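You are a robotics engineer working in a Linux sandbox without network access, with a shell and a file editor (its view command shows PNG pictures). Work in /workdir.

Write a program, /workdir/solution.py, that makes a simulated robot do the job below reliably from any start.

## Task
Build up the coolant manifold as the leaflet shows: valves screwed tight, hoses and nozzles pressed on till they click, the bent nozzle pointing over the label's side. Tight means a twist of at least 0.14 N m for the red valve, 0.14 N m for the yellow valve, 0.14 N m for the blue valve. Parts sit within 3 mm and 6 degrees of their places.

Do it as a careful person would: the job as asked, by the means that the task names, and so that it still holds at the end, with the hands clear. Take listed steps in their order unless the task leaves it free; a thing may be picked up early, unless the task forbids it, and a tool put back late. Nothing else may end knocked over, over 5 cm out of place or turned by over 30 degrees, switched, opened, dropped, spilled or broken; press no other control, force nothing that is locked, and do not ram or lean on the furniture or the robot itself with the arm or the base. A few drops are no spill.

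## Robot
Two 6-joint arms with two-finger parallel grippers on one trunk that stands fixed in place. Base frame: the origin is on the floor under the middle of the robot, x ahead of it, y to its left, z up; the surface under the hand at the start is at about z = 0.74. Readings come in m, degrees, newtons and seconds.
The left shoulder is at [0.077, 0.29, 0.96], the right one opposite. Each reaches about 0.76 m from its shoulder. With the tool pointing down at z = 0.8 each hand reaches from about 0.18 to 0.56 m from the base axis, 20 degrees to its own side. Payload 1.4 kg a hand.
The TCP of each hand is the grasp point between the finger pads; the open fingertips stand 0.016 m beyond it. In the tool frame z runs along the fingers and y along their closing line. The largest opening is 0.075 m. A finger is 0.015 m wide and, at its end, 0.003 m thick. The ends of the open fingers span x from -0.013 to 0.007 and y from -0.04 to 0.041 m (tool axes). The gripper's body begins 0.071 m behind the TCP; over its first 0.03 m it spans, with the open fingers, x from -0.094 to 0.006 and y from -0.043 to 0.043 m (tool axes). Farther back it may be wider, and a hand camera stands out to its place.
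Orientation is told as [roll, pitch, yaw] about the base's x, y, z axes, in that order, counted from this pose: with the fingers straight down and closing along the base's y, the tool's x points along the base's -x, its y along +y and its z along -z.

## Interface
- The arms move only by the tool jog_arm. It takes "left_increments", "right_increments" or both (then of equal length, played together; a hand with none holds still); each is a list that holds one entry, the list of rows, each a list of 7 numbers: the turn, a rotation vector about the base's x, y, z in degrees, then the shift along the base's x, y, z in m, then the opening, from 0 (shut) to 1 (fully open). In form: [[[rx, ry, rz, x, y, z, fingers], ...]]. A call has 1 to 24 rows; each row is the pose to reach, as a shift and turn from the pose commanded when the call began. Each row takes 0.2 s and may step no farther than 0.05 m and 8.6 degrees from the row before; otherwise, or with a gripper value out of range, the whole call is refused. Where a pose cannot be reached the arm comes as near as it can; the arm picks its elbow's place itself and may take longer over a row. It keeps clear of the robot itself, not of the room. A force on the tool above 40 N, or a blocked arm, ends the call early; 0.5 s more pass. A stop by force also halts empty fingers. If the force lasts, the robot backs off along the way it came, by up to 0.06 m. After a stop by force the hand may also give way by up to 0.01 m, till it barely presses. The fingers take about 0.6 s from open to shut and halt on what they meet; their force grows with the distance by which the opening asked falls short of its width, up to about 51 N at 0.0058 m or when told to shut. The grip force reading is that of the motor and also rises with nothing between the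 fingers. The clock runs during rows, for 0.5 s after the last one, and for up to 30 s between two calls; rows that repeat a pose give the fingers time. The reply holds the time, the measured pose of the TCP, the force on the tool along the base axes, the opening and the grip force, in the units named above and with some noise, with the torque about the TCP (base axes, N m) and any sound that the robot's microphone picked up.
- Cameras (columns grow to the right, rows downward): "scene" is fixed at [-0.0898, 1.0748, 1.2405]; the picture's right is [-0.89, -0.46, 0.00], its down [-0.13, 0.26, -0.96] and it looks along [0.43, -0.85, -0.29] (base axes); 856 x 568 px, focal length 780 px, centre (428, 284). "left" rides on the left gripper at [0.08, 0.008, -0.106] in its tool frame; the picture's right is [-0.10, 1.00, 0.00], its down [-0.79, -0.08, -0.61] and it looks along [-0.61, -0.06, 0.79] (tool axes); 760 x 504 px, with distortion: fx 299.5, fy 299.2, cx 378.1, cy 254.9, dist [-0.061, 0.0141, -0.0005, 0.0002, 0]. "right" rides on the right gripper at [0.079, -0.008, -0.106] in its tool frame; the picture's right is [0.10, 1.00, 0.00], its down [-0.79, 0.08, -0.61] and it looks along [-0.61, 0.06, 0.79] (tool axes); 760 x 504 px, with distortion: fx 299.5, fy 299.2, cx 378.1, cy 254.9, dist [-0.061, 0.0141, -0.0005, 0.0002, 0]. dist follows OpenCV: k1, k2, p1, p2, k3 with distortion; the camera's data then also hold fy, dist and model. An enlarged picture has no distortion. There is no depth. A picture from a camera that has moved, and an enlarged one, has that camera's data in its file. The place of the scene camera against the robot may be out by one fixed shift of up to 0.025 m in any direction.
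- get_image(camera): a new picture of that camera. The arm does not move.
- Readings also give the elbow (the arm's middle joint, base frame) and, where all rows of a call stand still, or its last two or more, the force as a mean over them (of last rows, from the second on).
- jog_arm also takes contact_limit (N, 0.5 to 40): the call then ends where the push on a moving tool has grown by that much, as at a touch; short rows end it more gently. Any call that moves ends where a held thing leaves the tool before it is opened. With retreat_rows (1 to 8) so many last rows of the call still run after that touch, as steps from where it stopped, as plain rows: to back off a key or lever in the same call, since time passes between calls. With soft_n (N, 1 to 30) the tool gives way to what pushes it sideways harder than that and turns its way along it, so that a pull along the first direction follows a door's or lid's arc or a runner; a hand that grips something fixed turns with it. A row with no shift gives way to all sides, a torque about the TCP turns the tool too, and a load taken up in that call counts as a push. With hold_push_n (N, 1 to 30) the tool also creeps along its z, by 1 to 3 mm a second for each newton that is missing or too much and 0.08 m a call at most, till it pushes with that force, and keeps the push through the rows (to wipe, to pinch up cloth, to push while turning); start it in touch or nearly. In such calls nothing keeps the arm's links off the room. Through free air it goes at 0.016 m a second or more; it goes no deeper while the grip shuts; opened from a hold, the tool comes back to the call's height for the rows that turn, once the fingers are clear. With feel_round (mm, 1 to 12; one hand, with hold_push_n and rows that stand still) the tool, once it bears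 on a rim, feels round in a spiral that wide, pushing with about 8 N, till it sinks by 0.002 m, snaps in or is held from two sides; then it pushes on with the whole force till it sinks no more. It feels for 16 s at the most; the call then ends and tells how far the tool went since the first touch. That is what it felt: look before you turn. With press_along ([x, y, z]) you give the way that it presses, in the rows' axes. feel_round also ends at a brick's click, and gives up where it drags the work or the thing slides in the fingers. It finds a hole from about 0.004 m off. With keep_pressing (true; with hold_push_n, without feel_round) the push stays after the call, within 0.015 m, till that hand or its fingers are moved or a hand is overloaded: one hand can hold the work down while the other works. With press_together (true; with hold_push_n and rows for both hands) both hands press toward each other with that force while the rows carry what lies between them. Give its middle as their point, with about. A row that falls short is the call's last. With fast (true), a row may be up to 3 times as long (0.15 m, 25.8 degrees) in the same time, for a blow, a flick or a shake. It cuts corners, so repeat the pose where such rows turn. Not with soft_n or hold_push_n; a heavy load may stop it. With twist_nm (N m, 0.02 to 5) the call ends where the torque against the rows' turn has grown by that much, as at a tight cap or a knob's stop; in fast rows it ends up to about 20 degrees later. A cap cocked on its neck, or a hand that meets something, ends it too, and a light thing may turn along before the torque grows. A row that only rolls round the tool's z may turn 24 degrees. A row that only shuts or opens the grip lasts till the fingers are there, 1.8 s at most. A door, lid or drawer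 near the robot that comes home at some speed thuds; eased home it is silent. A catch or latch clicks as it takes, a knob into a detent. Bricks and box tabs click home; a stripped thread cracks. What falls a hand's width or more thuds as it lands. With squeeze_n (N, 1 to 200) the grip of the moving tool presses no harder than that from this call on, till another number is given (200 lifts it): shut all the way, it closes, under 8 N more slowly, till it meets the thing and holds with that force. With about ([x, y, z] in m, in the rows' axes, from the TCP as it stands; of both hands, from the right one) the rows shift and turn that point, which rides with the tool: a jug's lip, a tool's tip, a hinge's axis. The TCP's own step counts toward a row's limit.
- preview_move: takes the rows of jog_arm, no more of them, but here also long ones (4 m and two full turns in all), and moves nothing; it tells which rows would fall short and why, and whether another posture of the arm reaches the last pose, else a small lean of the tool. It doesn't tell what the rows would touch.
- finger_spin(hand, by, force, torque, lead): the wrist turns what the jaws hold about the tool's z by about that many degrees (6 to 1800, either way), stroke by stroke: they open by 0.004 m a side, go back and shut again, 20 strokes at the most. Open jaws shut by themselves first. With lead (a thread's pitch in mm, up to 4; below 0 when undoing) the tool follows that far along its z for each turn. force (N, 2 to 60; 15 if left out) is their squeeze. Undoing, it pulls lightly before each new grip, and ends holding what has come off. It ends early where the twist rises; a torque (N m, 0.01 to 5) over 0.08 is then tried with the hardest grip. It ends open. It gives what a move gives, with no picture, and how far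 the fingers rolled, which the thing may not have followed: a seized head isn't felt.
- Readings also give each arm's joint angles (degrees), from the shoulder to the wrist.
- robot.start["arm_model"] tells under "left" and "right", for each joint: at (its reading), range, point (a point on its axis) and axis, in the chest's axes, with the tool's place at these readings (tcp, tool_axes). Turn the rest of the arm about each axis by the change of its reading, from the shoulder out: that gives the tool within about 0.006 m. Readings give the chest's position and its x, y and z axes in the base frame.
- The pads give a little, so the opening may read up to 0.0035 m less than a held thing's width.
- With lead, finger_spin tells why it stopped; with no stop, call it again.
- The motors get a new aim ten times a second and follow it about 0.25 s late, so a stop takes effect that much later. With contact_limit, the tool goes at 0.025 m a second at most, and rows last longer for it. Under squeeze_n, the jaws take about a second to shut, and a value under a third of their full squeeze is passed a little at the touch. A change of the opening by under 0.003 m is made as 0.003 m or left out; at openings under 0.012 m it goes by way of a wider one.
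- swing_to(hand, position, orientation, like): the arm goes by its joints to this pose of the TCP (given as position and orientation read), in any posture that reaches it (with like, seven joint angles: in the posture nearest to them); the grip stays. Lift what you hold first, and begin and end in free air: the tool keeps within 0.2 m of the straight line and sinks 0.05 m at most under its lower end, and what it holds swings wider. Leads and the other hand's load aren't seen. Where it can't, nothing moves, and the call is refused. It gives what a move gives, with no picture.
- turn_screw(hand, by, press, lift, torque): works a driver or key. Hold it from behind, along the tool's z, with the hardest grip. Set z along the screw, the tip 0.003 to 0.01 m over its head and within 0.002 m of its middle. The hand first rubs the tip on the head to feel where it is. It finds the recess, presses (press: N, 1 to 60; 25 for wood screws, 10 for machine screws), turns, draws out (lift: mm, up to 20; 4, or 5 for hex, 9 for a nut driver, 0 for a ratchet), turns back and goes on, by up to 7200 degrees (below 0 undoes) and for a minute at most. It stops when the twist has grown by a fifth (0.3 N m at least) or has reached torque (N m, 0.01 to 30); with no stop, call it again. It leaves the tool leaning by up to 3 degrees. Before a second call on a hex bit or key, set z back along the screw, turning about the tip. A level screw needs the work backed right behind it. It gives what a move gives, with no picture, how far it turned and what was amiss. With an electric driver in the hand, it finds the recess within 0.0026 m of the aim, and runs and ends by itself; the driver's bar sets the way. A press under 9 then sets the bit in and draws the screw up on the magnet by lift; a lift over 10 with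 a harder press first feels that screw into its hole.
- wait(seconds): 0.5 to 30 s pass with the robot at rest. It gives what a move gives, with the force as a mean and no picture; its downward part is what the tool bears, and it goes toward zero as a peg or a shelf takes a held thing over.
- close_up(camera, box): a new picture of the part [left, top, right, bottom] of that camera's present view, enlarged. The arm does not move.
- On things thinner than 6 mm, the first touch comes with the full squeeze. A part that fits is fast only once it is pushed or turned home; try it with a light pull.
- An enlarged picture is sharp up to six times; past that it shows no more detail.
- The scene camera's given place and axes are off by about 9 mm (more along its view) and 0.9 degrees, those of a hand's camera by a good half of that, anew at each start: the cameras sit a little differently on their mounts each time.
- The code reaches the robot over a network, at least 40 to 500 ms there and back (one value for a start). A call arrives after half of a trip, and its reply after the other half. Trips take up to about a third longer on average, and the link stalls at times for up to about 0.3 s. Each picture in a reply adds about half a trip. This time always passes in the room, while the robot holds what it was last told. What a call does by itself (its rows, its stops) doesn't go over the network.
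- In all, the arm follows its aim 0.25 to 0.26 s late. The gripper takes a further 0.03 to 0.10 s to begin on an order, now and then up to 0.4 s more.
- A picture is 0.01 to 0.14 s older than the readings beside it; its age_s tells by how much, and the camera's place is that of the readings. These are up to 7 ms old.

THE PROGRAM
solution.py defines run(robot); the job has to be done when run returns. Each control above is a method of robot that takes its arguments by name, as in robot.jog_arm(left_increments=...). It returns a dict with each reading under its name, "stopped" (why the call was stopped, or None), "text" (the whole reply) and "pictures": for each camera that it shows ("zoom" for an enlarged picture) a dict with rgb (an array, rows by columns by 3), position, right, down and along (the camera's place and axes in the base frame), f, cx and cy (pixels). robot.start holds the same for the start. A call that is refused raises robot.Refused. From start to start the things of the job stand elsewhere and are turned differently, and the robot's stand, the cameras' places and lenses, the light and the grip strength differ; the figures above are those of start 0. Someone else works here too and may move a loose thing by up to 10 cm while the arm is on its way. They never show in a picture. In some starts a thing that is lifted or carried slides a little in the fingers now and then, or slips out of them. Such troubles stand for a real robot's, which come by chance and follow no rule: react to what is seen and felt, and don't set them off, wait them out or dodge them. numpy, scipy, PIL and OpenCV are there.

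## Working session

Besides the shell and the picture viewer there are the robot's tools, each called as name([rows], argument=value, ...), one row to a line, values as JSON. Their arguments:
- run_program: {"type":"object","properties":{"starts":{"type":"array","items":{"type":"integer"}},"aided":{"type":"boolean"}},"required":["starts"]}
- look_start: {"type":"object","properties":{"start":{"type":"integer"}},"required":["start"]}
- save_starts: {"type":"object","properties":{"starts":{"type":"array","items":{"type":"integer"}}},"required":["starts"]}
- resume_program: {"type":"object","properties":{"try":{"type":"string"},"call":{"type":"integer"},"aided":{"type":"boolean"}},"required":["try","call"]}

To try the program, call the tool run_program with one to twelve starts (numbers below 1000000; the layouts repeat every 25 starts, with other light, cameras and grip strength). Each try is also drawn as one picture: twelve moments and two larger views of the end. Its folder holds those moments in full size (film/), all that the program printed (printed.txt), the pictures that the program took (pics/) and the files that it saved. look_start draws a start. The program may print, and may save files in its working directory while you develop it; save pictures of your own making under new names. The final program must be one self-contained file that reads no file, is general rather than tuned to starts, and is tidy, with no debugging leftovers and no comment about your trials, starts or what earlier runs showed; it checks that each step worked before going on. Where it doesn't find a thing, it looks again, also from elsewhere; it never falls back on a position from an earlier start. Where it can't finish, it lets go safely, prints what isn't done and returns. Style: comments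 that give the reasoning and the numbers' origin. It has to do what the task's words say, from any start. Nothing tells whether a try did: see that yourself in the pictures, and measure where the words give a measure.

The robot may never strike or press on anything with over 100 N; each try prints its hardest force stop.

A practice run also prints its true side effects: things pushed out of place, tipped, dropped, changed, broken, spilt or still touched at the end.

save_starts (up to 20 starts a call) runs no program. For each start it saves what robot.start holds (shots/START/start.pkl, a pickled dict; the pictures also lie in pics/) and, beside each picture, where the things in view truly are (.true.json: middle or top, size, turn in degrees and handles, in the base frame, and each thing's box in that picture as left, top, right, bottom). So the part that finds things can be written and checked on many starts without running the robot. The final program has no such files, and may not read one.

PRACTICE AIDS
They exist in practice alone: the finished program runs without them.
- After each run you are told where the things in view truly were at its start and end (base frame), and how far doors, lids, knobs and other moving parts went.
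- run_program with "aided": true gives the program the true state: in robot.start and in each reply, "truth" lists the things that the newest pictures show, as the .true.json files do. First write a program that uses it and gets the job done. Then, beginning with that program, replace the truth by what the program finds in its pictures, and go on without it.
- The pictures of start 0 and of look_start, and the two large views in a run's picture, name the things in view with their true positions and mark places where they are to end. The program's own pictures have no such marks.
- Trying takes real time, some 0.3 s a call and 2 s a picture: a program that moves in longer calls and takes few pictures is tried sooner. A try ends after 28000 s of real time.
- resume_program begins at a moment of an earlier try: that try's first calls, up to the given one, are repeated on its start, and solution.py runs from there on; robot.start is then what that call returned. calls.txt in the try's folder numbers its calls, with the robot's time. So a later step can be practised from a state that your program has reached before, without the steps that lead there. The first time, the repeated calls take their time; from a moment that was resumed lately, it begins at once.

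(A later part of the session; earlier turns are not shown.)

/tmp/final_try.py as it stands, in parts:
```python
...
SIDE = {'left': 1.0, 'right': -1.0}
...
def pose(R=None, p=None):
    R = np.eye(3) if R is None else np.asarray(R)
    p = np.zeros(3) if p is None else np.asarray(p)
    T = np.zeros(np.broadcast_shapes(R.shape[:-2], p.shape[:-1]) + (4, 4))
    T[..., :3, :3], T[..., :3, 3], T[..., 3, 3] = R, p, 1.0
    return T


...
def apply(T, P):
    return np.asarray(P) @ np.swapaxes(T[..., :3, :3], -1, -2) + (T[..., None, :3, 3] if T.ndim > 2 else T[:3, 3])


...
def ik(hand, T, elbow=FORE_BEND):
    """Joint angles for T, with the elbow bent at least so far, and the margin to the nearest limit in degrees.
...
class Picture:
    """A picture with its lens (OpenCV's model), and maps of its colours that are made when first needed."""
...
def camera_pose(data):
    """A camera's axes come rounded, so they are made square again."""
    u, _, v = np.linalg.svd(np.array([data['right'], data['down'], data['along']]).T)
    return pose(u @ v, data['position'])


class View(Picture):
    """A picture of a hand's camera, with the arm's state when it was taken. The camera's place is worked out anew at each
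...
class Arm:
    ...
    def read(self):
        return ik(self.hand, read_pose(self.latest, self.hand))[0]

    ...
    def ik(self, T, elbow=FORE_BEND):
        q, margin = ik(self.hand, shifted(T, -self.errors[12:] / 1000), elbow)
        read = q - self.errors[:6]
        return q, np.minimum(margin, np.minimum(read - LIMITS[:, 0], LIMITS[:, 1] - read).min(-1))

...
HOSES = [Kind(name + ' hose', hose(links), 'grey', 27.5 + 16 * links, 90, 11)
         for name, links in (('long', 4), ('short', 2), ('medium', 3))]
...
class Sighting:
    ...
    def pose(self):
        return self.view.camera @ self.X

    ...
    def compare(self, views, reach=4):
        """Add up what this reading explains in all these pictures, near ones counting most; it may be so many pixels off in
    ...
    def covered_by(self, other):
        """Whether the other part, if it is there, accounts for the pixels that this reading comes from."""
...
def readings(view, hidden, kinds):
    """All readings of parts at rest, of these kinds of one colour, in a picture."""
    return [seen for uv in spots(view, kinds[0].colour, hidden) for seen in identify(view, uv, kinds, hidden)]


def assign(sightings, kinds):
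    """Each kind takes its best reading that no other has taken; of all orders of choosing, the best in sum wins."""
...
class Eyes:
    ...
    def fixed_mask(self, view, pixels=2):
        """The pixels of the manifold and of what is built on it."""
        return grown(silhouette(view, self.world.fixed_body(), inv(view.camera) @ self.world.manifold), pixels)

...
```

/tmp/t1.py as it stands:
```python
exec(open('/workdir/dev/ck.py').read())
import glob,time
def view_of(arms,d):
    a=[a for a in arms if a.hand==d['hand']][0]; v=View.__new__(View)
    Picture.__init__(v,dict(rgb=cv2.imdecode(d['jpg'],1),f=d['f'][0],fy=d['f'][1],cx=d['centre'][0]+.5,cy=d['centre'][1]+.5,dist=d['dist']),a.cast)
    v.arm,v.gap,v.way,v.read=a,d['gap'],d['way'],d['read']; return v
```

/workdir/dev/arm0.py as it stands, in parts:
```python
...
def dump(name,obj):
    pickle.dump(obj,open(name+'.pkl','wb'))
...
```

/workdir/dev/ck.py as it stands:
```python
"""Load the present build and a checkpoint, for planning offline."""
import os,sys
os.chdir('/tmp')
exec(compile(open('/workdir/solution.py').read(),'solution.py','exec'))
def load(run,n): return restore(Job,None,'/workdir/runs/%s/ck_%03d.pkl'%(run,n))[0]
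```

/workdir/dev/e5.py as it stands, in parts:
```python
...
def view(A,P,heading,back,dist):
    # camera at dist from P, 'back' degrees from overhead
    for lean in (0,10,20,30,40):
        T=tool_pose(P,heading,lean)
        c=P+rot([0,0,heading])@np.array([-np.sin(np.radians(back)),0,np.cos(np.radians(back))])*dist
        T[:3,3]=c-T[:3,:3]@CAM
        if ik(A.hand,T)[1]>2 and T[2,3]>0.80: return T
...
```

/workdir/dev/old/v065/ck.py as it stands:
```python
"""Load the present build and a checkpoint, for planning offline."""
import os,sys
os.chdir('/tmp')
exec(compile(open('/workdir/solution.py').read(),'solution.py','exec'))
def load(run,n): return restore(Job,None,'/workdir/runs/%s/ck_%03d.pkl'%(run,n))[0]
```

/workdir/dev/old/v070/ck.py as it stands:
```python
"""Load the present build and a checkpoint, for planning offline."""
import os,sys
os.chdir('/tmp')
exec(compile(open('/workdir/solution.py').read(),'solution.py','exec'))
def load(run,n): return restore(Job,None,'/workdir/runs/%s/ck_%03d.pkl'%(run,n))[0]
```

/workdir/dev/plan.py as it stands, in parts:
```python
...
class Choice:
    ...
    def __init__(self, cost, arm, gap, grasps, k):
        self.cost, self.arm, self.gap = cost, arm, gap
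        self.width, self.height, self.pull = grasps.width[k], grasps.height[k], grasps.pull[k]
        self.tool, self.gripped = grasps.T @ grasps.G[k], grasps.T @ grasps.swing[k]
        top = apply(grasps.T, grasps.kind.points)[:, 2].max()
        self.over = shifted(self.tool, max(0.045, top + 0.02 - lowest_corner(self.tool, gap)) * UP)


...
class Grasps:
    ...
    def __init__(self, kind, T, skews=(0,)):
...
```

View /tmp/m.png

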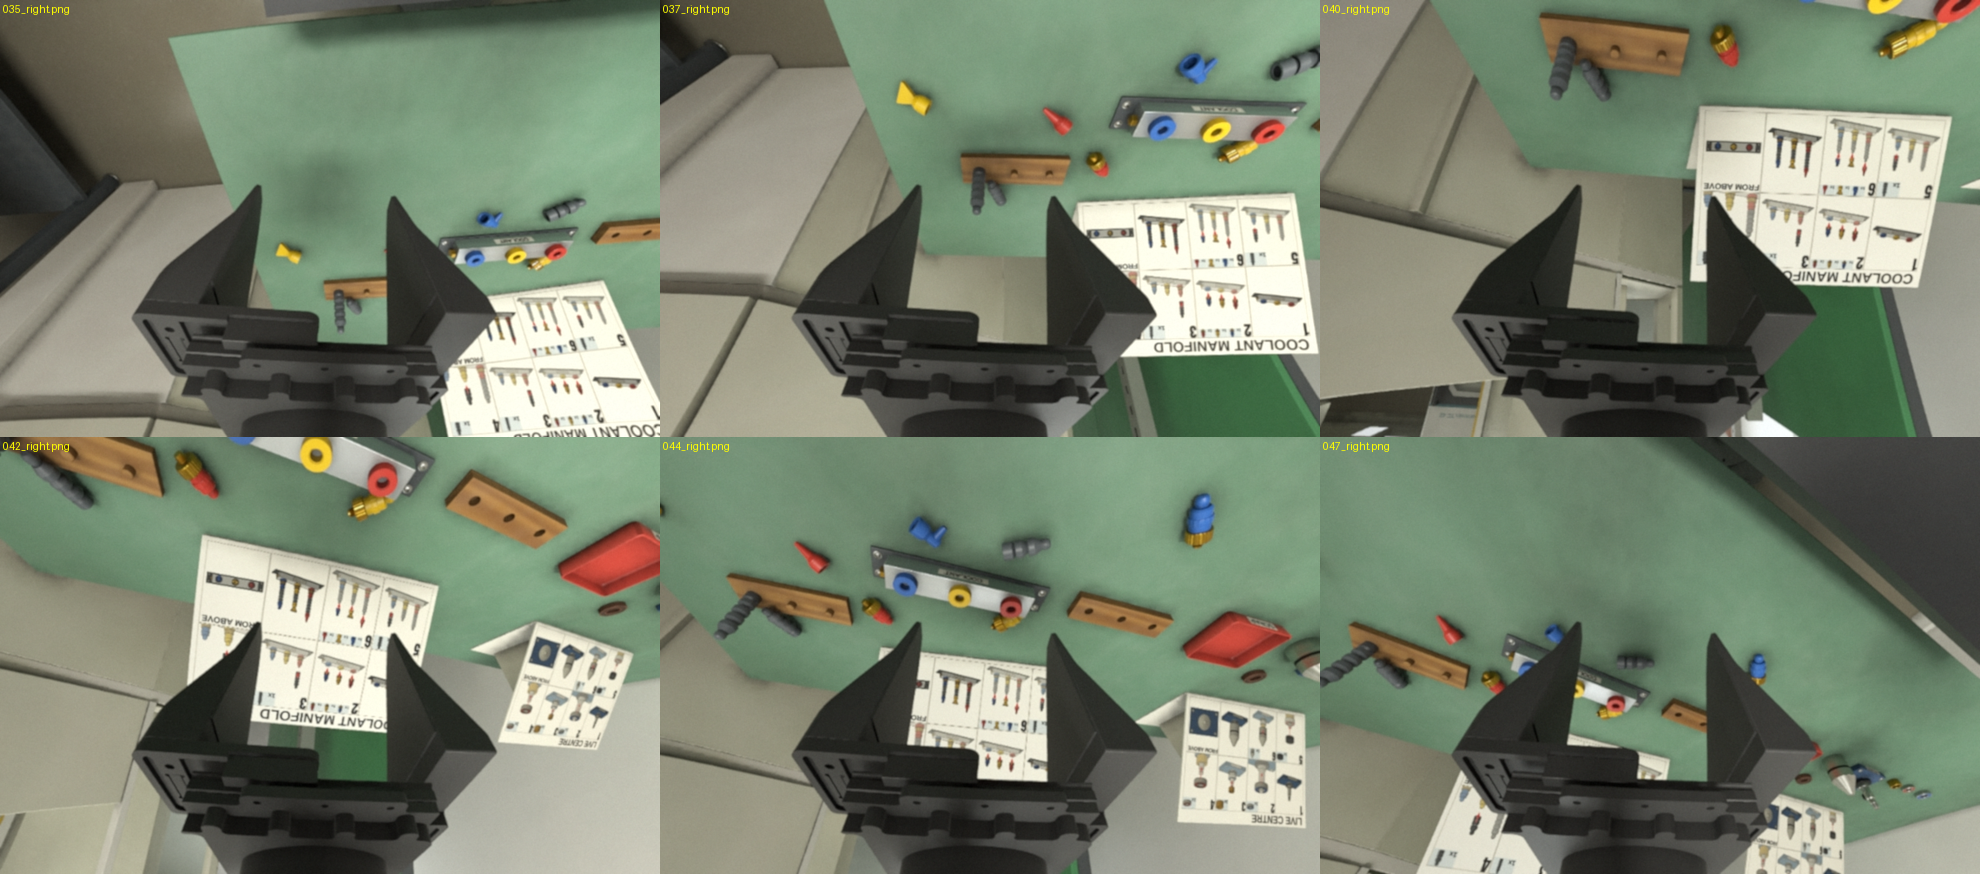

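```bash
cd /workdir/dev; cat parts.py
```

```text
from calib import *
#BEGIN

# ---- Finding the parts ---------------------------------------------------------------------------------------------------

class Kind:
    """A part: its shape, and how it lies on a level top (tilt of its axis, height of its middle, turns about its axis),
    which follows from its shape. rests are all its ways of lying or standing; a hose may stand on its 12 mm board. turns
    are poses in all directions, for a part that has fallen onto or against something; they reach 5 mm under the bench,
    which is the error of a far-stretched arm."""

    def __init__(self, name, body, colour, length, tilt, height, rolls=(0,)):
        self.name, self.body, self.colour, self.length = name, body, colour, length / 1000
        self.family = name.split()[1]
        self.round = self.family != 'nozzle' or colour == 'red'
        self.points = np.vstack([points for points, _ in body])
        self.middle = np.array([0, 0, self.length / 2])
        self.tilt, self.height, self.rolls = tilt, TABLE + height / 1000, rolls
        self.rests = [shifted(T, self.height * UP) for T in self.tilted(tilt, rolls, 12)]
        if self.family != 'valve':
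            self.rests += [shifted(about_z(turn), (TABLE + (0.012 if self.family == 'hose' else 0)) * UP)
                           for turn in range(0, 1 if self.round else 360, 20)]
        any_roll = range(0, 1 if self.round else 360, 30)
        turns = [T for tilt in (2, *range(20, 180, 15)) for T in self.tilted(tilt, any_roll, 16)]
        self.turns = [shifted(T, (TABLE - 0.005 - apply(T, self.points)[:, 2].min()) * UP) for T in turns]

    def tilted(self, tilt, rolls, spacing):
        """Poses about the middle with the axis at this tilt, and so many degrees apart."""
        headings = np.linspace(0, 360, round(360 * np.sin(np.radians(tilt)) / spacing), endpoint=False)
        return [pose(rot([0, 0, heading]) @ rot([0, tilt, 0]) @ rot([0, 0, roll])) @ pose(p=-self.middle)
                for heading in headings for roll in rolls]


# In the leaflet's order. The first valve, hose and nozzle make one column, and so on.
VALVES = [Kind(colour + ' valve', valve(colour), colour, 61, 97, 13) for colour in COLOURS]
HOSES = [Kind(name + ' hose', hose(links), 'grey', 27.5 + 16 * links, 90, 11)
         for name, links in (('long', 4), ('short', 2), ('medium', 3))]
NOZZLES = [Kind('jet nozzle', nozzle('red'), 'red', 45, 104, 8), Kind('fan nozzle', nozzle('yellow'), 'yellow', 43, 104, 9),
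           Kind('bent nozzle', nozzle('blue'), 'blue', 38, 100, 9.5, (105, -105))]
KINDS = VALVES + HOSES + NOZZLES


def evidence(view, colour):
    """How much each pixel looks like this colour of part; hoses are told from paper and steel by being dark."""
    if colour != 'grey':
        return view.map(colour)
    if 'hose' not in view.maps:
        view.maps['hose'] = view.map('grey') * ramp(view.smooth[..., 1] / view.bench_level, 1.3, 1.05).astype(np.float32)
    return view.maps['hose']


class Patch:
    """The surroundings of one spot, as a camera aimed straight at it would show them, at 1.25 mm a pixel."""

    def __init__(self, view, spot, hidden, half=64):
        self.view = view
        self.axes = Rotation.align_vectors([unit(spot)], [UP])[0].as_matrix()
        self.f, self.half = norm(spot) / 0.00125, half
        self.uv = view.project(self.ray(np.stack(np.meshgrid(*[np.arange(2 * half + 1)] * 2), -1)))
        self.seen = (view.inside(self.uv) & (sample(hidden, self.uv) == 0)).astype(np.float32)
        self.maps = {}

    def ray(self, uv):
        return np.concatenate([(uv - self.half) / self.f, np.ones_like(uv[..., :1])], -1) @ self.axes.T

    def project(self, P):
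        P = P @ self.axes
        return P[..., :2] / P[..., 2:] * self.f + self.half

    def gain(self, colour):
        """+1 where a pixel has the colour, -1 where it has not, 0 where it is hidden."""
        if colour not in self.maps:
            self.maps[colour] = (2 * sample(evidence(self.view, colour), self.uv) - 1) * self.seen
        return self.maps[colour]

    def stencils(self, body, X):
        """The body's silhouette, colour by colour; its pieces are drawn from the farthest to the nearest."""
        masks = {}
        for points, colour in sorted(body, key=lambda piece: -apply(X, piece[0].mean(0))[2]):
            uv = self.project(apply(X, points))
            for other in masks.values():
                draw(other, uv, 0)
            draw(masks.setdefault(colour or 'brass', np.zeros(self.seen.shape, np.uint8)), uv)
        return masks

    def match(self, body, X, reach):
        """Slide the body's silhouette across the line of sight to where it covers most of its colours."""
        masks = self.stencils(body, X)
        x, y, w, h = cv2.boundingRect(sum(masks.values()))
        if not w:
            return -np.inf, X
        score = sum(cv2.matchTemplate(np.pad(self.gain(colour), reach)[y:y + h + 2 * reach, x:x + w + 2 * reach],
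                                      mask[y:y + h, x:x + w].astype(np.float32), cv2.TM_CCORR)
                    for colour, mask in masks.items())
        _, best, _, at = cv2.minMaxLoc(score)
        return best, shifted(X, self.axes[:, :2] @ (np.array(at) - reach) * 0.00125)

    def slide(self, kind, T, reach):
        """The same for a part at T in the base frame, which stays at its height."""
        C = self.view.camera
        score, X = self.match(kind.body, inv(C) @ T, reach)
        middle = apply(X, kind.middle)
        scale = (apply(T, kind.middle)[2] - C[2, 3]) / min(C[2, :3] @ middle, -0.001)
        return score, shifted(X, middle * (np.clip(scale, 0.8, 1.25) - 1))

    def spill(self, kind, X):
        """Pixels of the part's colour from 2 to 6 mm outside its silhouette: many, if it is a piece of a larger thing."""
        whole = sum(self.stencils(kind.body, X).values())
        return (self.gain(kind.colour)[grown(whole, 5) > grown(whole, 2)] > 0).sum()

    def judge(self, body, X):
        """Pixels explained, their share of the visible silhouette, and the share of the silhouette that is visible."""
        masks = self.stencils(body, X)
        score = sum((self.gain(colour) * mask).sum() for colour, mask in masks.items())
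        whole = sum(masks.values())
        seen = (whole * self.seen).sum()
        return score, score / max(seen, 1), seen / max(whole.sum(), 1)


class Sighting:
    """One reading of a part's pose in a picture. A true one has some 0.8 of its outline on edges and of its silhouette
    covered by its colour; a false one seldom has half of both, unless most of it is hidden."""

    def __init__(self, kind, view, X, edges, score, cover, visible):
        self.kind, self.view, self.X = kind, view, X
        self.edges, self.score, self.cover, self.visible = edges, score, cover, visible
        self.merit, self.support = score * (0.25 + edges), 0.0
        # Glints take away from the cover, which clear edges make up for.
        self.good = min(cover + 0.15 * (edges > 0.75), edges) > (0.55 if visible > 0.5 else 0.68) and visible > 0.25

    @property
    def pose(self):
        return self.view.camera @ self.X

    @property
    def middle(self):
        return apply(self.pose, self.kind.middle)

    def compare(self, views, reach=4):
        """Add up what this reading explains in all these pictures, near ones counting most; it may be so many pixels off in
        each. Its support is the mean over those that show its place."""
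        T, total, weights = self.pose, 0.0, 1.0
        for view, hidden in views:
            X = inv(view.camera) @ T
            middle = apply(X, self.kind.middle)
            if middle[2] > 0.1 and view.inside(view.project(middle), 5):
                patch = Patch(view, middle, hidden, 48)
                score, X = patch.match(self.kind.body, X, reach)
                weight = min(1, 0.35 / middle[2]) ** 2
                total += weight * max(0, score - 1.5 * patch.spill(self.kind, X))
                weights += weight * patch.judge(self.kind.body, X)[2]
        self.support = total / weights * ramp(self.edges, 0.4, 1.0) * (1 + 0.3 * self.visible)
        return total

    def plumb(self, views):
        """Move this reading along its line of sight to where the other pictures bear it out best, with its lowest point
        between the bench and the rings' top."""
        X, middle, depth = self.X, apply(self.X, self.kind.middle), self.view.camera[2, 3] - self.middle[2]
        tries, low = [], apply(self.pose, self.kind.points)[:, 2].min()
        for level in TABLE + np.arange(-0.002, 0.043, 0.004):
            self.X = shifted(X, middle * (low - level) / depth)
            tries.append((self.compare([pair for pair in views if pair[0] is not self.view], 1), self.X))
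        self.X = max(tries, key=lambda tried: tried[0])[1]
        self.compare(views)

    def covered_by(self, other):
        """Whether the other part, if it is there, accounts for the pixels that this reading comes from."""
        X = inv(self.view.camera) @ other.pose
        if norm(np.cross(apply(X, other.kind.middle), unit(apply(self.X, self.kind.middle)))) > 0.07:
            return False
        own = silhouette(self.view, self.kind.body, self.X)
        return (own & grown(silhouette(self.view, other.kind.body, X), 4)).sum() > 0.45 * own.sum()


def refine(kind, view, X, hidden, degrees=8, metres=0.005, first=4.0):
    """Fit the part's outline, starting from X, which is known to these degrees and metres in the base's axes. Edges are
    first sought within so many mm."""
    middle = apply(X, kind.middle)
    axes = np.kron(np.eye(2), (view.camera @ X)[:3, :3])
    prior = axes.T @ spread(degrees, metres) @ axes
    if kind.round:
        prior[2], prior[:, 2], prior[2, 2] = 0, 0, 1e-8
    per_mm = view.f[0] / middle[2] / 1000
    reaches = [max(3, round(mm * per_mm)) for mm in first * np.array([1, 1, 0.6, 0.4, 0.25, 0.1, 0])]
    centred = pose(p=kind.middle)
    X, _, edges = fit(view, hidden, placed(kind.body, inv(centred)), X @ centred, prior, reaches)
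    X = X @ inv(centred)
    return Sighting(kind, view, X, edges, *Patch(view, middle, hidden).judge(kind.body, X))


def identify(view, uv, kinds, hidden, level=0.0):
    """Those of these kinds of part that best explain what the picture shows round this pixel: at rest or, if a level is
    given, turned any way with their middle at about that level, or as low as the bench lets it."""
    patch = Patch(view, apply(inv(view.camera), view.onto(uv, level or TABLE + 0.011)), hidden)
    most, degrees, metres = (7, 14, [0.008, 0.008, 0.012]) if level else (3, 8, 0.005)
    sightings = []
    for kind in kinds:
        tries = []
        for T in kind.turns if level else kind.rests:
            middle = apply(T, kind.middle)
            tries.append(patch.slide(kind, shifted(T, view.onto(uv, max(middle[2], level)) - middle), 20))
        tries.sort(key=lambda entry: -entry[0])
        # Only the few best poses that differ by 30 degrees or more are worth fitting.
        taken = []
        for score, X in tries:
            same = [X[:3, 2] @ Y[:3, 2] > 0.85 and (kind.round or X[:3, 0] @ Y[:3, 0] > 0.7) for Y in taken]
            if score > max(80, 0.7 * tries[0][0]) and len(taken) < most and not any(same):
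                taken.append(X)
        sightings += [refine(kind, view, X, hidden, degrees, metres) for X in taken]
    best = max([seen.merit for seen in sightings], default=0)
    return [seen for seen in sightings if seen.merit > 0.55 * best and seen.cover > 0.4 and seen.edges > 0.45]


def on_seat(view, hidden, kind, poses):
    """The reading, if there is one, that the part stands at one of these poses."""
    X = [inv(view.camera) @ T for T in poses]
    if not X or not view.inside(view.project(apply(X[0], kind.middle)), 10):
        return []
    patch = Patch(view, apply(X[0], kind.middle), hidden)
    X = max((patch.match(kind.body, start, 4) for start in X), key=lambda tried: tried[0])[1]
    seen = refine(kind, view, X, hidden, degrees=12, metres=0.003)
    return [seen] if seen.cover > 0.4 and seen.edges > 0.45 else []


def spots(view, colour, hidden, anywhere=False):
    """Pixels in the middle of part-sized patches (150 to 6000 square mm) of this colour that border on the bench or,
    anywhere, also on wood or on what is hidden. That leaves out the parts that the leaflet shows."""
    C = view.camera
    per_mm = view.f[0] / norm(view.onto(view.size / 2, TABLE) - C[:3, 3]) / 1000
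    mask = ((evidence(view, colour) > 0.5) & (hidden == 0)).astype(np.uint8)
    mask = cv2.morphologyEx(mask, cv2.MORPH_OPEN, np.ones((max(3, round(3 * per_mm)),) * 2, np.uint8))
    _, labels, stats, centres = cv2.connectedComponentsWithStats(mask)
    ground = np.maximum(view.map('bench'), anywhere * np.maximum(view.map('wood'), 0.6 * hidden))
    found = []
    for k in np.nonzero(stats[1:, 4] > 40)[0] + 1:
        P = view.onto(centres[k], TABLE + 0.011)
        scale = view.f[0] / apply(inv(C), P)[2] / 1000
        if 150 < stats[k, 4] / scale ** 2 < 6000 and norm(P - C[:3, 3]) < 0.6:
            own = (labels == k).astype(np.uint8)
            rim = (grown(own, 5 * scale) > grown(own, 2 * scale)) & (anywhere | (hidden == 0))
            if rim.any() and ground[rim].mean() > 0.3:
                found.append(centres[k])
    return found


def readings(view, hidden, kinds):
    """All readings of parts at rest, of these kinds of one colour, in a picture."""
    return [seen for uv in spots(view, kinds[0].colour, hidden) for seen in identify(view, uv, kinds, hidden)]


def assign(sightings, kinds):
    """Each kind takes its best reading that no other has taken; of all orders of choosing, the best in sum wins."""
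    sightings, best = sorted(sightings, key=lambda seen: -seen.support), (0, {})
    for order in itertools.permutations(kinds):
        chosen = {}
        for kind in order:
            for seen in sightings:
                if seen.kind is kind and seen.support > 0 and not any(
                        seen.covered_by(other) or other.covered_by(seen) for other in chosen.values()):
                    chosen[kind] = seen
                    break
        best = max(best, (sum(seen.support for seen in chosen.values()), chosen), key=lambda entry: entry[0])
    return best[1]


def find_parts(views):
    """The parts at rest in (view, hidden pixels) pairs. One picture can't tell a standing hose from one that lies
    pointing away, so every reading of every picture is held against all the other pictures."""
    found = {}
    for colour in (*COLOURS, 'grey'):
        alike = [kind for kind in KINDS if kind.colour == colour]
        sightings = [seen for view, hidden in views for seen in readings(view, hidden, alike)]
        for seen in sightings:
            seen.compare(views)
        found.update(assign(sightings, alike))
    return found
```

```bash
cd /workdir/dev; cat /tmp/t6.py; cat dbg.py | head -70; cat /workdir/runs/077_start1104/pics/035_right.json
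```

```text
exec(open('/tmp/t1.py').read())
import re
def num(f): return int(re.findall(r'\d+',f.split('/')[-1])[0])
runs=sorted(r.split('/')[-1] for p in sys.argv[1:] for r in glob.glob('/workdir/runs/'+p))
log=[]
def note(*a): log.append(a)
def show(*a): pass
for run in runs:
    if not os.path.exists(f'/workdir/runs/{run}/out.txt'): continue
    cks=sorted(num(f) for f in glob.glob(f'/workdir/runs/{run}/ck_*.pkl')); seen_ck=set()
    for line in open(f'/workdir/runs/{run}/out.txt'):
        m=re.match(r'\[(\d+) \d+s\] sight (\w+ hose) (\w+) (\[[^\]]*\])',line)
        if not m: continue
        n=int(m[1]); kind=[k for k in KINDS if k.name==m[2]][0]
        ck=max([c for c in cks if c<n],default=None)
        if ck is None or (ck,kind) in seen_ck: continue
        seen_ck.add((ck,kind)); J=load(run,ck)
        if kind not in J.world.loose: continue
        view=view_of(J.arms,pickle.load(open(f'/workdir/runs/{run}/d{n:03d}_sight.pkl','rb'))); log.clear()
        s,vis=J.recheck(view,kind)
        r=[(a[1][0],a[2],bool(a[3])) for a in log if a[0]=='rival']
        print(run,n,kind.name,m[3],m[4],s and (bool(s.good),np.round([s.cover,s.edges,s.visible],2)),'SWITCH'*bool(s and s.kind is not kind),s and (1000*s.middle,s.pose[:3,2]),r and max(r,key=lambda x:x[1]),flush=True)
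#BEGIN
import os, sys, io, traceback, pickle, time
np.set_printoptions(precision=2, suppress=True, linewidth=200)
OUT = open('out.txt', 'w'); STATE = dict(n=0, t=0.0, pics=0)
def note(*a):
    print('[%d %.0fs]' % (STATE['n'], STATE['t']), *a, file=OUT); OUT.flush()
def show(tag, view, items, hidden=None):
    img = view.rgb.astype('u1').copy()
    if hidden is not None:
        img[cv2.morphologyEx(hidden, cv2.MORPH_GRADIENT, np.ones((2, 2), 'u1')) > 0] = (255, 255, 255)
    for body, X in items: overlay(view, body, X, hidden, img)
    cv2.putText(img, '%d %s' % (STATE['n'], tag), (8, 24), 0, 0.8, (255, 255, 0), 2)
    cv2.imwrite('v%03d_%s.jpg' % (STATE['n'], tag), img[..., ::-1])
    pickle.dump(dict(hand=view.arm.hand, gap=view.gap, way=view.way, read=view.read, jpg=cv2.imencode('.jpg', view.rgb.astype('u1'), [cv2.IMWRITE_JPEG_QUALITY, 97])[1], f=view.f, centre=view.centre, dist=view.dist,
                     items=[X for _, X in items], errors=view.arm.errors), open('d%03d_%s.pkl' % (STATE['n'], tag), 'wb'))
def peek(arm, tag):
    if not STATE.get('peek') or tag in ('bears', 'lifted'): return
    c = arm.robot.start['pictures'].get('scene') or STATE['scene']
    P = apply(inv(camera_pose(c)), arm.tool[:3, 3]); u, v = P[:2] / P[2] * c['f'] + [c['cx'], c['cy']]
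    a = arm.robot.close_up(camera='scene', box=[int(u - 71), int(v - 52), int(u + 71), int(v + 42)])['pictures']['zoom']['rgb']
    b = arm.look(arm.tool[None, :3, 3], 0.035).rgb.astype('u1')
    img = np.hstack([cv2.resize(a, (760, 504)), cv2.resize(b, (760, 504))]); cv2.putText(img, '%d %s' % (STATE['n'], tag), (8, 24), 0, 0.8, (255, 255, 0), 2)
    cv2.imwrite('p%03d_%s.jpg' % (STATE['n'], tag), img[..., ::-1])
def lag(arm, command, reply):
    d = departure(fk(arm.hand, arm.read)[0], fk(arm.hand, command)[0])
    print(STATE['n'], arm.hand, round(1000 * np.linalg.norm(d[3:]), 1), round(np.degrees(np.linalg.norm(d[:3])), 1), int(bool(reply['stopped'])), *(command - arm.read).round(2), *arm.read.round(1), file=LAGS); LAGS.flush()
LAGS = open('lags.txt', 'w')
class Rec:
    def __init__(s, robot): s.robot, s.start, s.Refused = robot, robot.start, robot.Refused; s.log = open('replies.txt', 'w')
    def __getattr__(s, name):
        f = getattr(s.robot, name)
        def g(**k):
            r = f(**k)
            if name != 'preview_move': STATE['n'] += 1
            STATE['t'] = r.get('time', STATE['t'])
            print('###', STATE['n'], name, {a: b for a, b in k.items() if 'increments' not in a}, '\n', r.get('text'), file=s.log); s.log.flush()
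            return r
        return g
class P(pickle.Pickler):
    def persistent_id(s, o):
        if isinstance(o, Kind): return ('kind', KINDS.index(o))
        if isinstance(o, np.ndarray) and o.ndim == 3 and o.shape == (320, 560, 4) and os.path.exists('votes.npy') and STATE.get('votes') == float(o.sum()): return ('votes', os.path.abspath('votes.npy'))
        if isinstance(o, Rec): return ('robot', 0)
        if isinstance(o, np.ndarray) and o.ndim == 3 and o.size > 300000 and o.shape[2] != 4: return ('none', 0)
def checkpoint(job, name, **extra):
    import gzip
    if not os.path.exists('votes.npy'): np.save('votes.npy', job.world.clutter.votes); STATE['votes'] = float(job.world.clutter.votes.sum())
    d, job.world.clutter.distances = job.world.clutter.distances, None
    with gzip.open('ck_%s.pkl' % name, 'wb', 1) as f:
        P(f).dump(dict(state=dict(STATE), job=job.__dict__, **extra))
    job.world.clutter.distances = d
def restore(cls, robot, path):
    class U(pickle.Unpickler):
        def persistent_load(s, i): return KINDS[i[1]] if i[0] == 'kind' else robot if i[0] == 'robot' else np.load(os.path.dirname(path) + '/votes.npy') if i[0] == 'votes' else None
        def find_class(s, m, n): return globals()[n] if n in globals() and not m.startswith(('numpy', 'builtins')) else super().find_class(m, n)
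    import gzip
    d = U(gzip.open(path, 'rb')).load(); STATE.update(d.pop('state'))
    job = cls.__new__(cls); job.__dict__.update(d.pop('job'))
    job.world.clutter.distances = None; job.world.clutter.grid = Clutter().grid
    return job, d
import types
_m = types.ModuleType('devsol'); sys.modules['devsol'] = _m
for _n, _c in list(globals().items()):
    if isinstance(_c, type) and _c.__module__ == __name__: _c.__module__ = 'devsol'; setattr(_m, _n, _c)
real_run = run
def run(robot):
    try: go(Rec(robot))
    except Exception: note(traceback.format_exc())
{"position": [0.1696, -0.393, 1.0751], "right": [0.0726, 0.9972, 0.0146], "down": [0.791, -0.0665, 0.6083], "along": [0.6076, -0.0326, -0.7936], "f": 299.5, "cx": 378.1, "cy": 254.9, "fy": 299.2, "dist": [-0.061, 0.0141, -0.0005, 0.0002, 0], "model": "radial", "age_s": 0.024}
```

```bash
cd /workdir; ls shots | tr '\n' ' '; ls shots/4 shots/4/pics; python3 -c "
import json;d=json.load(open('/workdir/shots/4/pics/000_scene.true.json'));print(str(d)[:900])"; cat > /tmp/t8.py <<'E'
exec(open('/tmp/t1.py').read())
import json,re
def survey_views(J,run):
    out=[]
    for hand in SIDE:
        a=[a for a in J.arms if a.hand==hand][0]
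        for f in sorted(glob.glob(f'/workdir/runs/{run}/pics/*_{hand}.png'))[1:7]:
            d=json.load(open(f[:-3]+'json')); d['rgb']=cv2.imread(f)[...,::-1].copy()
            v=View.__new__(View); Picture.__init__(v,d,a.cast); v.arm,v.gap,v.way=a,0.075,np.zeros(6)
            v.read=ik(hand,camera_pose(d)@inv(a.read_mount))[0]; out.append(v)
    return out
def first_ck(run): return min(int(re.findall(r'\d+',f.split('/')[-1])[0]) for f in glob.glob(f'/workdir/runs/{run}/ck_*.pkl'))
def desc(s): return '%-11s %s tilt %3d cov %.2f edg %.2f vis %.2f score %4d sup %4d %s'%(s.kind.name,(1000*s.middle).round(),np.degrees(np.arccos(np.clip(s.pose[2,2],-1,1))),s.cover,s.edges,s.visible,s.score,s.support,s.view.arm.hand)
E
cat > /tmp/t9.py <<'E'
exec(open('/tmp/t8.py').read())
run=sys.argv[1]; J=load(run,first_ck(run))
for k in HOSES: print(k.name,k in J.world.loose and (1000*apply(J.world.loose[k],k.middle),J.world.loose[k][2,2]))
views=[(v,v.hidden|J.fixed_mask(v)) for v in survey_views(J,run)]
S=[s for v,h in views for s in readings(v,h,HOSES)]
for s in S: s.compare(views)
for s in sorted(S,key=lambda s:-s.support)[:40]: print([v for v,_ in views].index(s.view),desc(s))
for s in assign(S,HOSES).values(): print('=>',desc(s))
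E
python3 /tmp/t9.py 077_start1104
```

```text
0 1 10 11 12 13 14 15 16 17 18 19 2 20 21 22 23 24 25 26 27 28 29 3 30 31 32 33 34 35 36 37 38 39 4 5 6 7 8 9 shots/4:
pics
start.pkl

shots/4/pics:
000_left.json
000_left.png
000_left.true.json
000_right.json
000_right.png
000_right.true.json
000_scene.json
000_scene.png
000_scene.true.json
{'time_s': 0.0, 'things': [{'name': 'red valve', 'centre': [0.62, -0.205, 0.753], 'size': [0.028, 0.028, 0.061], 'yaw': -20.0, 'tilt': 97, 'foot_top_z': [0.733, 0.773], 'box': [543, 327, 573, 354]}, {'name': 'long jointed hose', 'centre': [0.638, -0.405, 0.798], 'size': [0.022, 0.022, 0.092], 'yaw': -91.0, 'tilt': 0, 'foot_top_z': [0.752, 0.844], 'box': [671, 314, 702, 408]}, {'name': 'jet nozzle', 'centre': [0.538, -0.293, 0.748], 'size': [0.022, 0.022, 0.045], 'yaw': -85.0, 'tilt': 104, 'foot_top_z': [0.73, 0.767], 'box': [527, 359, 549, 396]}, {'name': 'yellow valve', 'centre': [0.577, 0.006, 0.753], 'size': [0.028, 0.028, 0.061], 'yaw': -149.0, 'tilt': 96, 'foot_top_z': [0.731, 0.775], 'box': [443, 284, 477, 304]}, {'name': 'short jointed hose', 'centre': [0.449, -0.011, 0.751], 'size': [0.022, 0.022, 0.06], 'yaw': -62.0, 'tilt': 90, 'foot_top_z': [0.74, 0.762], 'box': [356, 300, 396
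long hose (array([ 629.29, -558.48,  750.94]), np.float64(-0.01999549394331657))
short hose (array([440.69,  -4.2 , 750.6 ]), np.float64(0.03591695962345757))
medium hose (array([ 638.42, -398.7 ,  791.98]), np.float64(0.9901831652852415))
8 long hose   [ 630. -395.  797.] tilt   0 cov 0.73 edg 0.98 vis 1.00 score  691 sup  714 right
7 long hose   [ 630. -394.  796.] tilt   0 cov 0.69 edg 0.97 vis 1.00 score  695 sup  708 right
8 medium hose [ 639. -399.  792.] tilt   7 cov 0.86 edg 0.96 vis 1.00 score  765 sup  654 right
7 medium hose [ 633. -395.  789.] tilt   5 cov 0.79 edg 0.85 vis 1.00 score  710 sup  523 right
10 short hose  [439.  -4. 751.] tilt  87 cov 0.79 edg 0.89 vis 1.00 score  629 sup  523 right
6 short hose  [440.  -3. 750.] tilt  88 cov 0.52 edg 0.83 vis 1.00 score  419 sup  462 right
5 short hose  [439.  -5. 751.] tilt  90 cov 0.74 edg 0.82 vis 1.00 score  560 sup  453 left
0 short hose  [439.  -6. 750.] tilt  88 cov 0.75 edg 0.78 vis 1.00 score  438 sup  408 left
1 short hose  [444. -12. 749.] tilt  90 cov 0.74 edg 0.80 vis 0.83 score  402 sup  390 left
11 short hose  [439.  -5. 750.] tilt  88 cov 0.72 edg 0.76 vis 1.00 score  578 sup  385 right
4 short hose  [440.  -7. 751.] tilt  91 cov 0.84 edg 0.73 vis 1.00 score  658 sup  353 left
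7 short hose  [439.  -0. 751.] tilt  91 cov 0.74 edg 0.75 vis 0.66 score  376 sup  338 right
8 short hose  [ 639. -399.  781.] tilt   2 cov 0.93 edg 0.81 vis 1.00 score  617 sup  337 right
5 short hose  [443. -13. 751.] tilt  94 cov 0.70 edg 0.75 vis 1.00 score  515 sup  326 left
8 short hose  [ 681. -366.  752.] tilt  86 cov 0.86 edg 0.72 vis 1.00 score  637 sup  312 right
0 medium hose [439.  -2. 749.] tilt  85 cov 0.49 edg 0.80 vis 1.00 score  339 sup  311 left
6 short hose  [442.  -5. 749.] tilt  86 cov 0.51 edg 0.71 vis 1.00 score  392 sup  266 right
6 long hose   [ 628. -556.  751.] tilt  91 cov 0.93 edg 0.72 vis 0.69 score  605 sup  235 right
7 short hose  [ 639. -395.  782.] tilt   3 cov 0.90 edg 0.69 vis 1.00 score  636 sup  230 right
5 medium hose [437.  -1. 750.] tilt  85 cov 0.44 edg 0.71 vis 1.00 score  398 sup  226 left
6 long hose   [ 618. -556.  751.] tilt  90 cov 0.92 edg 0.70 vis 0.68 score  586 sup  221 right
1 short hose  [450. -23. 752.] tilt  91 cov 0.77 edg 0.71 vis 0.80 score  397 sup  220 left
0 short hose  [446. -19. 753.] tilt  93 cov 0.76 edg 0.65 vis 1.00 score  436 sup  213 left
7 medium hose [436.   7. 750.] tilt  91 cov 0.75 edg 0.75 vis 0.54 score  386 sup  198 right
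8 short hose  [ 685. -365.  752.] tilt  89 cov 0.81 edg 0.63 vis 1.00 score  612 sup  194 right
6 long hose   [ 671. -372.  749.] tilt  89 cov 0.62 edg 0.56 vis 0.97 score  641 sup  173 right
10 short hose  [ 681. -365.  751.] tilt  85 cov 0.72 edg 0.59 vis 1.00 score  572 sup  172 right
10 short hose  [440.  -4. 750.] tilt  86 cov 0.64 edg 0.60 vis 1.00 score  503 sup  168 right
4 short hose  [444. -12. 751.] tilt  94 cov 0.74 edg 0.57 vis 1.00 score  568 sup  153 left
9 short hose  [ 676. -374.  750.] tilt  88 cov 0.78 edg 0.56 vis 1.00 score  627 sup  145 right
6 medium hose [ 633. -556.  751.] tilt  90 cov 0.92 edg 0.64 vis 0.78 score  578 sup  145 right
5 medium hose [447. -19. 752.] tilt  91 cov 0.44 edg 0.58 vis 1.00 score  413 sup  139 left
4 medium hose [445. -15. 751.] tilt  90 cov 0.51 edg 0.58 vis 1.00 score  499 sup  136 left
7 short hose  [445.  -6. 749.] tilt  88 cov 0.76 edg 0.57 vis 0.67 score  369 sup  133 right
0 medium hose [450. -26. 752.] tilt  94 cov 0.53 edg 0.61 vis 1.00 score  354 sup  131 left
4 medium hose [437.  -1. 751.] tilt  90 cov 0.44 edg 0.59 vis 1.00 score  440 sup  130 left
6 medium hose [ 622. -556.  751.] tilt  90 cov 0.92 edg 0.62 vis 0.78 score  567 sup  129 right
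7 medium hose [440.   3. 750.] tilt  85 cov 0.83 edg 0.72 vis 0.50 score  363 sup  124 right
8 long hose   [ 675. -415.  753.] tilt  91 cov 0.93 edg 0.63 vis 1.00 score  985 sup  123 right
8 long hose   [ 665. -378.  752.] tilt  94 cov 0.60 edg 0.52 vis 1.00 score  740 sup  111 right
=> short hose  [439.  -4. 751.] tilt  87 cov 0.79 edg 0.89 vis 1.00 score  629 sup  523 right
=> medium hose [ 639. -399.  792.] tilt   7 cov 0.86 edg 0.96 vis 1.00 score  765 sup  654 right
=> long hose   [ 628. -556.  751.] tilt  91 cov 0.93 edg 0.72 vis 0.69 score  605 sup  235 right
```

```bash
cd /workdir/dev; cat > /tmp/t10.py <<'E'
exec(open('/tmp/t8.py').read())
part=int(sys.argv[1])
runs=sorted(r.split('/')[-1] for p in ('065_*','068_*','070_*','075_*','077_*','064_*','060_*') for r in glob.glob('/workdir/runs/'+p))
runs=[r for r in runs if glob.glob(f'/workdir/runs/{r}/ck_*.pkl')][part::2]
for run in runs:
    try:
        J=load(run,first_ck(run)); J.world.built={}
        views=[(v,v.hidden|J.fixed_mask(v)) for v in survey_views(J,run)]
        S=[s for v,h in views for s in readings(v,h,HOSES)]
        for s in S: s.compare(views)
        S=sorted(S,key=lambda s:-s.support)
        S=[s for k in HOSES for s in [x for x in S if x.kind is k][:16]]
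        cov=np.array([[a.covered_by(b) for b in S] for a in S])
        pickle.dump(([(s.kind.name,s.middle,s.pose[2,2],s.support,s.cover,s.edges,s.visible) for s in S],cov),open(f'/tmp/sv_{run}.pkl','wb'))
    except Exception as e: print(run,repr(e))
E
time (OMP_NUM_THREADS=1 python3 /tmp/t10.py 0 & OMP_NUM_THREADS=1 python3 /tmp/t10.py 1; wait); ls /tmp/sv_* | wc -l
```

```text
56
real	5m51.441s
user	11m7.389s
sys	0m1.371s
```

```bash
cd /workdir/runs; sed -n '/next short hose/,/put short/p' 077_start1112/out.txt | cut -c1-200 | head -40; echo; for r in 077_start1100 077_start1108 077_start1110; do grep -B12 -A6 "sits oddly" $r/out.txt | grep -v "  down" | cut -c1-200; echo; done; grep -B22 -A6 "no longer stands" 077_start1100/out.txt | cut -c1-200
```

```text
[352 741s] next short hose 47.8 15
[352 741s] aside short hose 12.4 25.2
[355 773s] sight short hose hidden
[355 773s] pick short hose left cost 12.4 gap 0.074 slant -7 lean 100 skew 0 q [-37.  37. 125. -26. -16. -26.]
[358 780s]   down [-0.7 -1.  -0.2]  [0.6 0.4 1.2]
[359 782s]   down [-0.4  1.6 -2.3]  [ 0.1 -0.8  1.7]
[361 784s]   down [ 0.8  0.8 -0.1]  [ 0.5 -0.5  0.8]
[362 786s]   shut 0.0413 0.0595 [-6.4  0.1 -0.2] [-21.4   8.4  23.5]
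[363 786s] STOP stopped in row 1 (left hand): the held thing left the tool; the commanded pose is now the measured one [-38.  35. 127. -24. -16. -29.]
[367 790s] TROUBLE the short hose does not come up
[371 798s] found short hose [426.94  12.86 749.71] [ -3.67 -34.35  -0.42] [  0.69   0.77 315.93] tilt 91
[371 798s] next short hose 24.9 15
[371 798s] aside short hose 12.8 17.2
[373 831s] doubt [0.51 0.52 0.43]
[373 831s] sight short hose False [0.51 0.52 0.43] [ 2.6 -0.4  2.6] tilt 90 z 752.3
[373 831s] TROUBLE the short hose is not where it was
[377 839s] found short hose [429.13  15.55 749.79] [2.19 2.69 0.08] [  0.75   0.85 338.49] tilt 91
[377 839s] next short hose 31.0 15
[377 839s] aside short hose 12.7 20.8
[379 869s] sight short hose hidden
[379 869s] pick short hose left cost 12.7 gap 0.074 slant -7 lean 90 skew 0 q [-44.  41. 120. -24. -28. -35.]
[382 877s]   down [ 1.  -0.8 -0.4]  [ 0.1 -0.2  1.4]
[383 878s]   down [0.5 0.5 0.2]  [-0.7 -0.7  0.9]
[385 880s]   down [-1.8  1.9 -0.4]  [-4.8  1.5  7.5]
[386 882s]   shut 0.0599 0.0595 [ 1.  -0.8 -0.6] [-2.2  0.6  4.3]
[387 884s] lay short hose [330.   160.   751.04] heading -135 q [-26.  32. 117.  26.   2.   8.]
[391 899s]   laid [ 0.5 -0.4  3.1] [ 0.9 -1.6  6.4]
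[394 902s] next short hose 2.7 27
[397 910s] sight short hose True [0.79 0.73 1.  ] [11.  -9.2  2.3] tilt 89 z 753.3
[397 910s] pick short hose left cost 3.0 gap 0.036 slant 0 lean 55 skew 0 q [-49.  40. 123.  21. -34.  83.]
[398 912s]   down [-0.8  0.4 -0.2]  [-0.8  1.9  0.8]
[399 913s]   down [ 0.4 -1.  -0.3]  [-0.1 -0.4  1. ]
[400 914s]   down [ 0.6 -0.7 -0.3]  [-0.9  0.8  0.8]
[401 916s]   shut 0.0213 0.022 [ 0.9 -0.8 -0.9] [-0.8  0.9 -0.4]
[403 918s] held short hose 0.88 [ 1.5  0.   0.1  2.3  1.3 -0.1] gap 0.0213
[403 918s] put short hose [1.56] [300.]

[731 1489s] lay bent nozzle [ 420.   -200.    751.99] heading -75 q [ 25.  39. 100.  50.  24. 100.]
[736 1504s]   laid [-2.9 -1.5 -0.7] [-1.4 -0.3  0.4]
[739 1508s] next bent nozzle 12.5 27
[741 1511s] sight bent nozzle True [0.83 0.96 1.  ] [  5.4 -15.3  -4.9] tilt 100 z 744.6
[743 1514s] sight bent nozzle True [0.84 1.   1.  ] [-0.1 -1.6 -1.5] tilt 100 z 743.2
[743 1514s] pick bent nozzle right cost 8.3 gap 0.036 slant 12 lean 75 skew 0 q [ -3.  37. 116.  23. -28.  71.]
[750 1525s]   bears [-2.2 -0.1 -5.4] [ 2.  -0.7  6.3]
[755 1532s]   shut 0.0218 0.022 [-4.2 -0.7 -6.5] [1.3 0.9 3.2]
[757 1534s] held bent nozzle 0.5 [ 8.5  0.6 -0.8  2.3 -1.4  1.4] gap 0.0218
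[757 1534s] TROUBLE the bent nozzle sits oddly in the fingers
[757 1534s] lay bent nozzle [ 420.   -240.    755.45] heading -90 q [ -6.  42. 104.  44. -24.  82.]
[761 1544s]   laid [ 0.2 -1.3  0.2] [-1.4  0.3  0.9]
[764 1548s] next bent nozzle 9.7 39
[766 1550s] sight bent nozzle True [0.84 1.   1.  ] [ 1.8  0.4 -2.4] tilt 100 z 747.1
[768 1553s] sight bent nozzle True [0.84 0.99 1.  ] [ 0.4 -2.8 -1.1] tilt 100 z 746.0
[768 1553s] pick bent nozzle right cost 8.2 gap 0.036 slant 12 lean 75 skew 0 q [ -8.  34. 122.  18. -27.  77.]

[665 1264s]   shut 0.0208 0.022 [2.5 0.7 0.1] [-0.3  0.5  1.5]
[666 1266s] lay bent nozzle [ 390.   -280.    750.64] heading -105 q [ -7.  34. 118.  26. -36. -80.]
[670 1276s]   laid [1.6 0.9 1.3] [0.1 0.5 1.8]
[673 1280s] next bent nozzle 8.3 27
[676 1288s] sight bent nozzle True [0.83 1.   1.  ] [-1.4 -0.2  0.6] tilt 100 z 750.1
[676 1288s] pick bent nozzle right cost 8.3 gap 0.036 slant 12 lean 75 skew 0 q [-14.  32. 135.   1. -25.  91.]
[681 1294s]   bears [-5.7 -0.4 -5. ] [0.1 0.2 1.8]
[686 1300s]   shut 0.0235 0.022 [-10.    0.6  -5.9] [0.6 1.  1.9]
[688 1302s] held bent nozzle 0.14 [-1.6  1.6  0.1 -2.   0.7  0.4] gap 0.0235
[688 1302s] TROUBLE the bent nozzle sits oddly in the fingers
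[688 1302s] lay bent nozzle [ 390.   -280.    755.45] heading -90 q [-13.  45. 105.  43. -22.  75.]
[692 1310s]   laid [ 0.2 -0.3  0.9] [-0.4  1.   0.3]
[695 1314s] next bent nozzle 7.0 39
[697 1316s] sight bent nozzle True [0.84 0.97 1.  ] [ 1.6  0.5 -0.3] tilt 101 z 749.2
[699 1318s] sight bent nozzle True [0.84 0.99 1.  ] [-0.9 -1.   0. ] tilt 101 z 749.3
[699 1318s] pick bent nozzle right cost 8.0 gap 0.036 slant 12 lean 75 skew 0 q [-15.  40. 116.  26. -28.  60.]

[616 1389s]   shut 0.0211 turn -39.1 [-0.45 -0.37 -0.05]
[620 1394s]   seat 0.85 [ 0.8 -3.5  0.7 -0.1 -0.1  0.1]
[620 1394s] gauge [0.7  0.38 1.  ] [-0.2 -0.6  0.2] [-0.  -0.   0.2] tilt 0.4 turn 0.6
[621 1397s] next bent nozzle 8.4 27
[624 1404s] sight bent nozzle True [0.83 0.99 1.  ] [-3.8  2.6  2.3] tilt 101 z 751.8
[624 1404s] pick bent nozzle right cost 9.0 gap 0.036 slant 12 lean 75 skew 0 q [ 24.  31. 133.   8. -27.  81.]
[630 1415s]   bears [-10.7  -4.1  -5.9] [-0.5 -0.8  1.1]
[635 1423s]   shut 0.0223 0.022 [-11.7  -4.8  -6.7] [-0.9 -1.1  1.6]
[637 1425s] held bent nozzle 0.21 [ 2.   1.4 -0.3  1.7 -2.2  0.7] gap 0.0223
[637 1425s] TROUBLE the bent nozzle sits oddly in the fingers
[637 1425s] lay bent nozzle [300.   -80.   752.76] heading -60 q [ 25.  32. 130.  13. -25.  87.]
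[641 1434s]   laid [-0.1  0.4  0.3] [-2.  -1.3  0.4]
[644 1439s] next bent nozzle 8.4 39
[646 1441s] sight bent nozzle True [0.84 0.99 1.  ] [ 4.6 -0.7  2.2] tilt 100 z 751.7
[646 1441s] pick bent nozzle right cost 8.9 gap 0.036 slant 12 lean 75 skew 0 q [ 23.  32. 130.  11. -27.  79.]

[572 1202s]   in? [0.23 0.71 9.52]
[573 1204s] STOP stopped in row 3 (right hand): the arm was blocked; the commanded pose is now the measured one [ 48.  31. 113. -54.  -4.  -1.]
[575 1207s] STOP stopped in row 3 (right hand): the arm was blocked; the commanded pose is now the measured one [ 48.  31. 113. -55.  -4.  -1.]
[575 1207s]   at 16 [ 0.03  0.77 15.84] [-0.6  0.3 -0.1] 
[576 1207s] held jet nozzle 0.9 [-0.1  0.  -0.  -0.   0.   0. ] gap 0.0208
[576 1207s]   seat 0.09 [ 5.6 -0.1  0.7 -0.5  0.5 -0.4]
[578 1210s] STOP stopped in row 3 (right hand): the arm was blocked; the commanded pose is now the measured one [ 48.  31. 113. -54.  -4.  -1.]
[578 1210s]   at 14 [-0.72 -0.37 12.86] [ 0.4  0.6 -0.5] 
[580 1213s] STOP stopped in row 3 (right hand): the arm was blocked; the commanded pose is now the measured one [ 48.  31. 113. -53.  -4.  -1.]
[580 1213s]   at 9 [-1.2  -0.75 11.17] [-0.5  0.1 -0.7] 
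[582 1216s]   at 5 [-1.76 -0.6   9.57] [-0.6 -1.4  1.6] 
[583 1217s]   nudged 2 [-1.69  1.17  8.95] [-0.2  0.4  2.6] 
[584 1219s]   nudged 4 [-1.27  0.34  9.24] [0.5 1.9 1.5] 
[585 1219s]   seat 0.12 [-0.2 -0.8  0.1  4.5 -1.8 -1.3]
[585 1219s]   in? [-1.27  0.34  9.24]
[586 1222s]   pressed 14 [-2.02  1.79  0.  ] [0.9 2.3 2.2]  0.0208
[587 1226s]   pressed 18 [-1.26  2.74 -6.91] [1.5 3.  1.3]  0.0208
[588 1228s] STOP stopped in row 9 (right hand): the arm was blocked; the commanded pose is now the measured one [ 49.  33. 114. -56.  -4.  -0.]
[588 1228s]   pressed 22 [ -5.73   3.67 -14.33] [10.4 10.2 -3.1] click 0.0208
[591 1232s] STOP stopped in row 2 (right hand): the arm was blocked; the commanded pose is now the measured one [ 49.  33. 114. -57.  -3.  -1.]
[592 1232s]   seat 0.16 [-0.1 -0.1  0.  -1.5  0.4  0.2]
[592 1232s] gauge failed 0.07894736842105263 0.11081008
[592 1232s] TROUBLE the jet nozzle no longer stands on its seat
[600 1247s] found jet nozzle [454.76 151.42 925.85] [ 7.41 -1.12  9.65] [  0.73   0.97 178.55] tilt 4
[600 1247s] above jet nozzle left 10.0 -20.0 -110.0 65.0
[602 1251s]   seat 0.83 [ 2.3  4.   1.4  0.1 -0.1  0.3]
[602 1251s] gauge [0.99 0.77 1.  ] [-0.8  0.1  1.4] [-0.1 -0.2  0.5] tilt 2.2 turn -0.0
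[605 1255s]   seat 0.86 [ 1.4  2.5 -1.6  0.3 -0.2 -0. ]
[605 1255s] gauge [0.97 0.73 1.  ] [-0.7  0.1  0.5] [-0.1 -0.2 -0.1] tilt 2.2 turn -0.0
```

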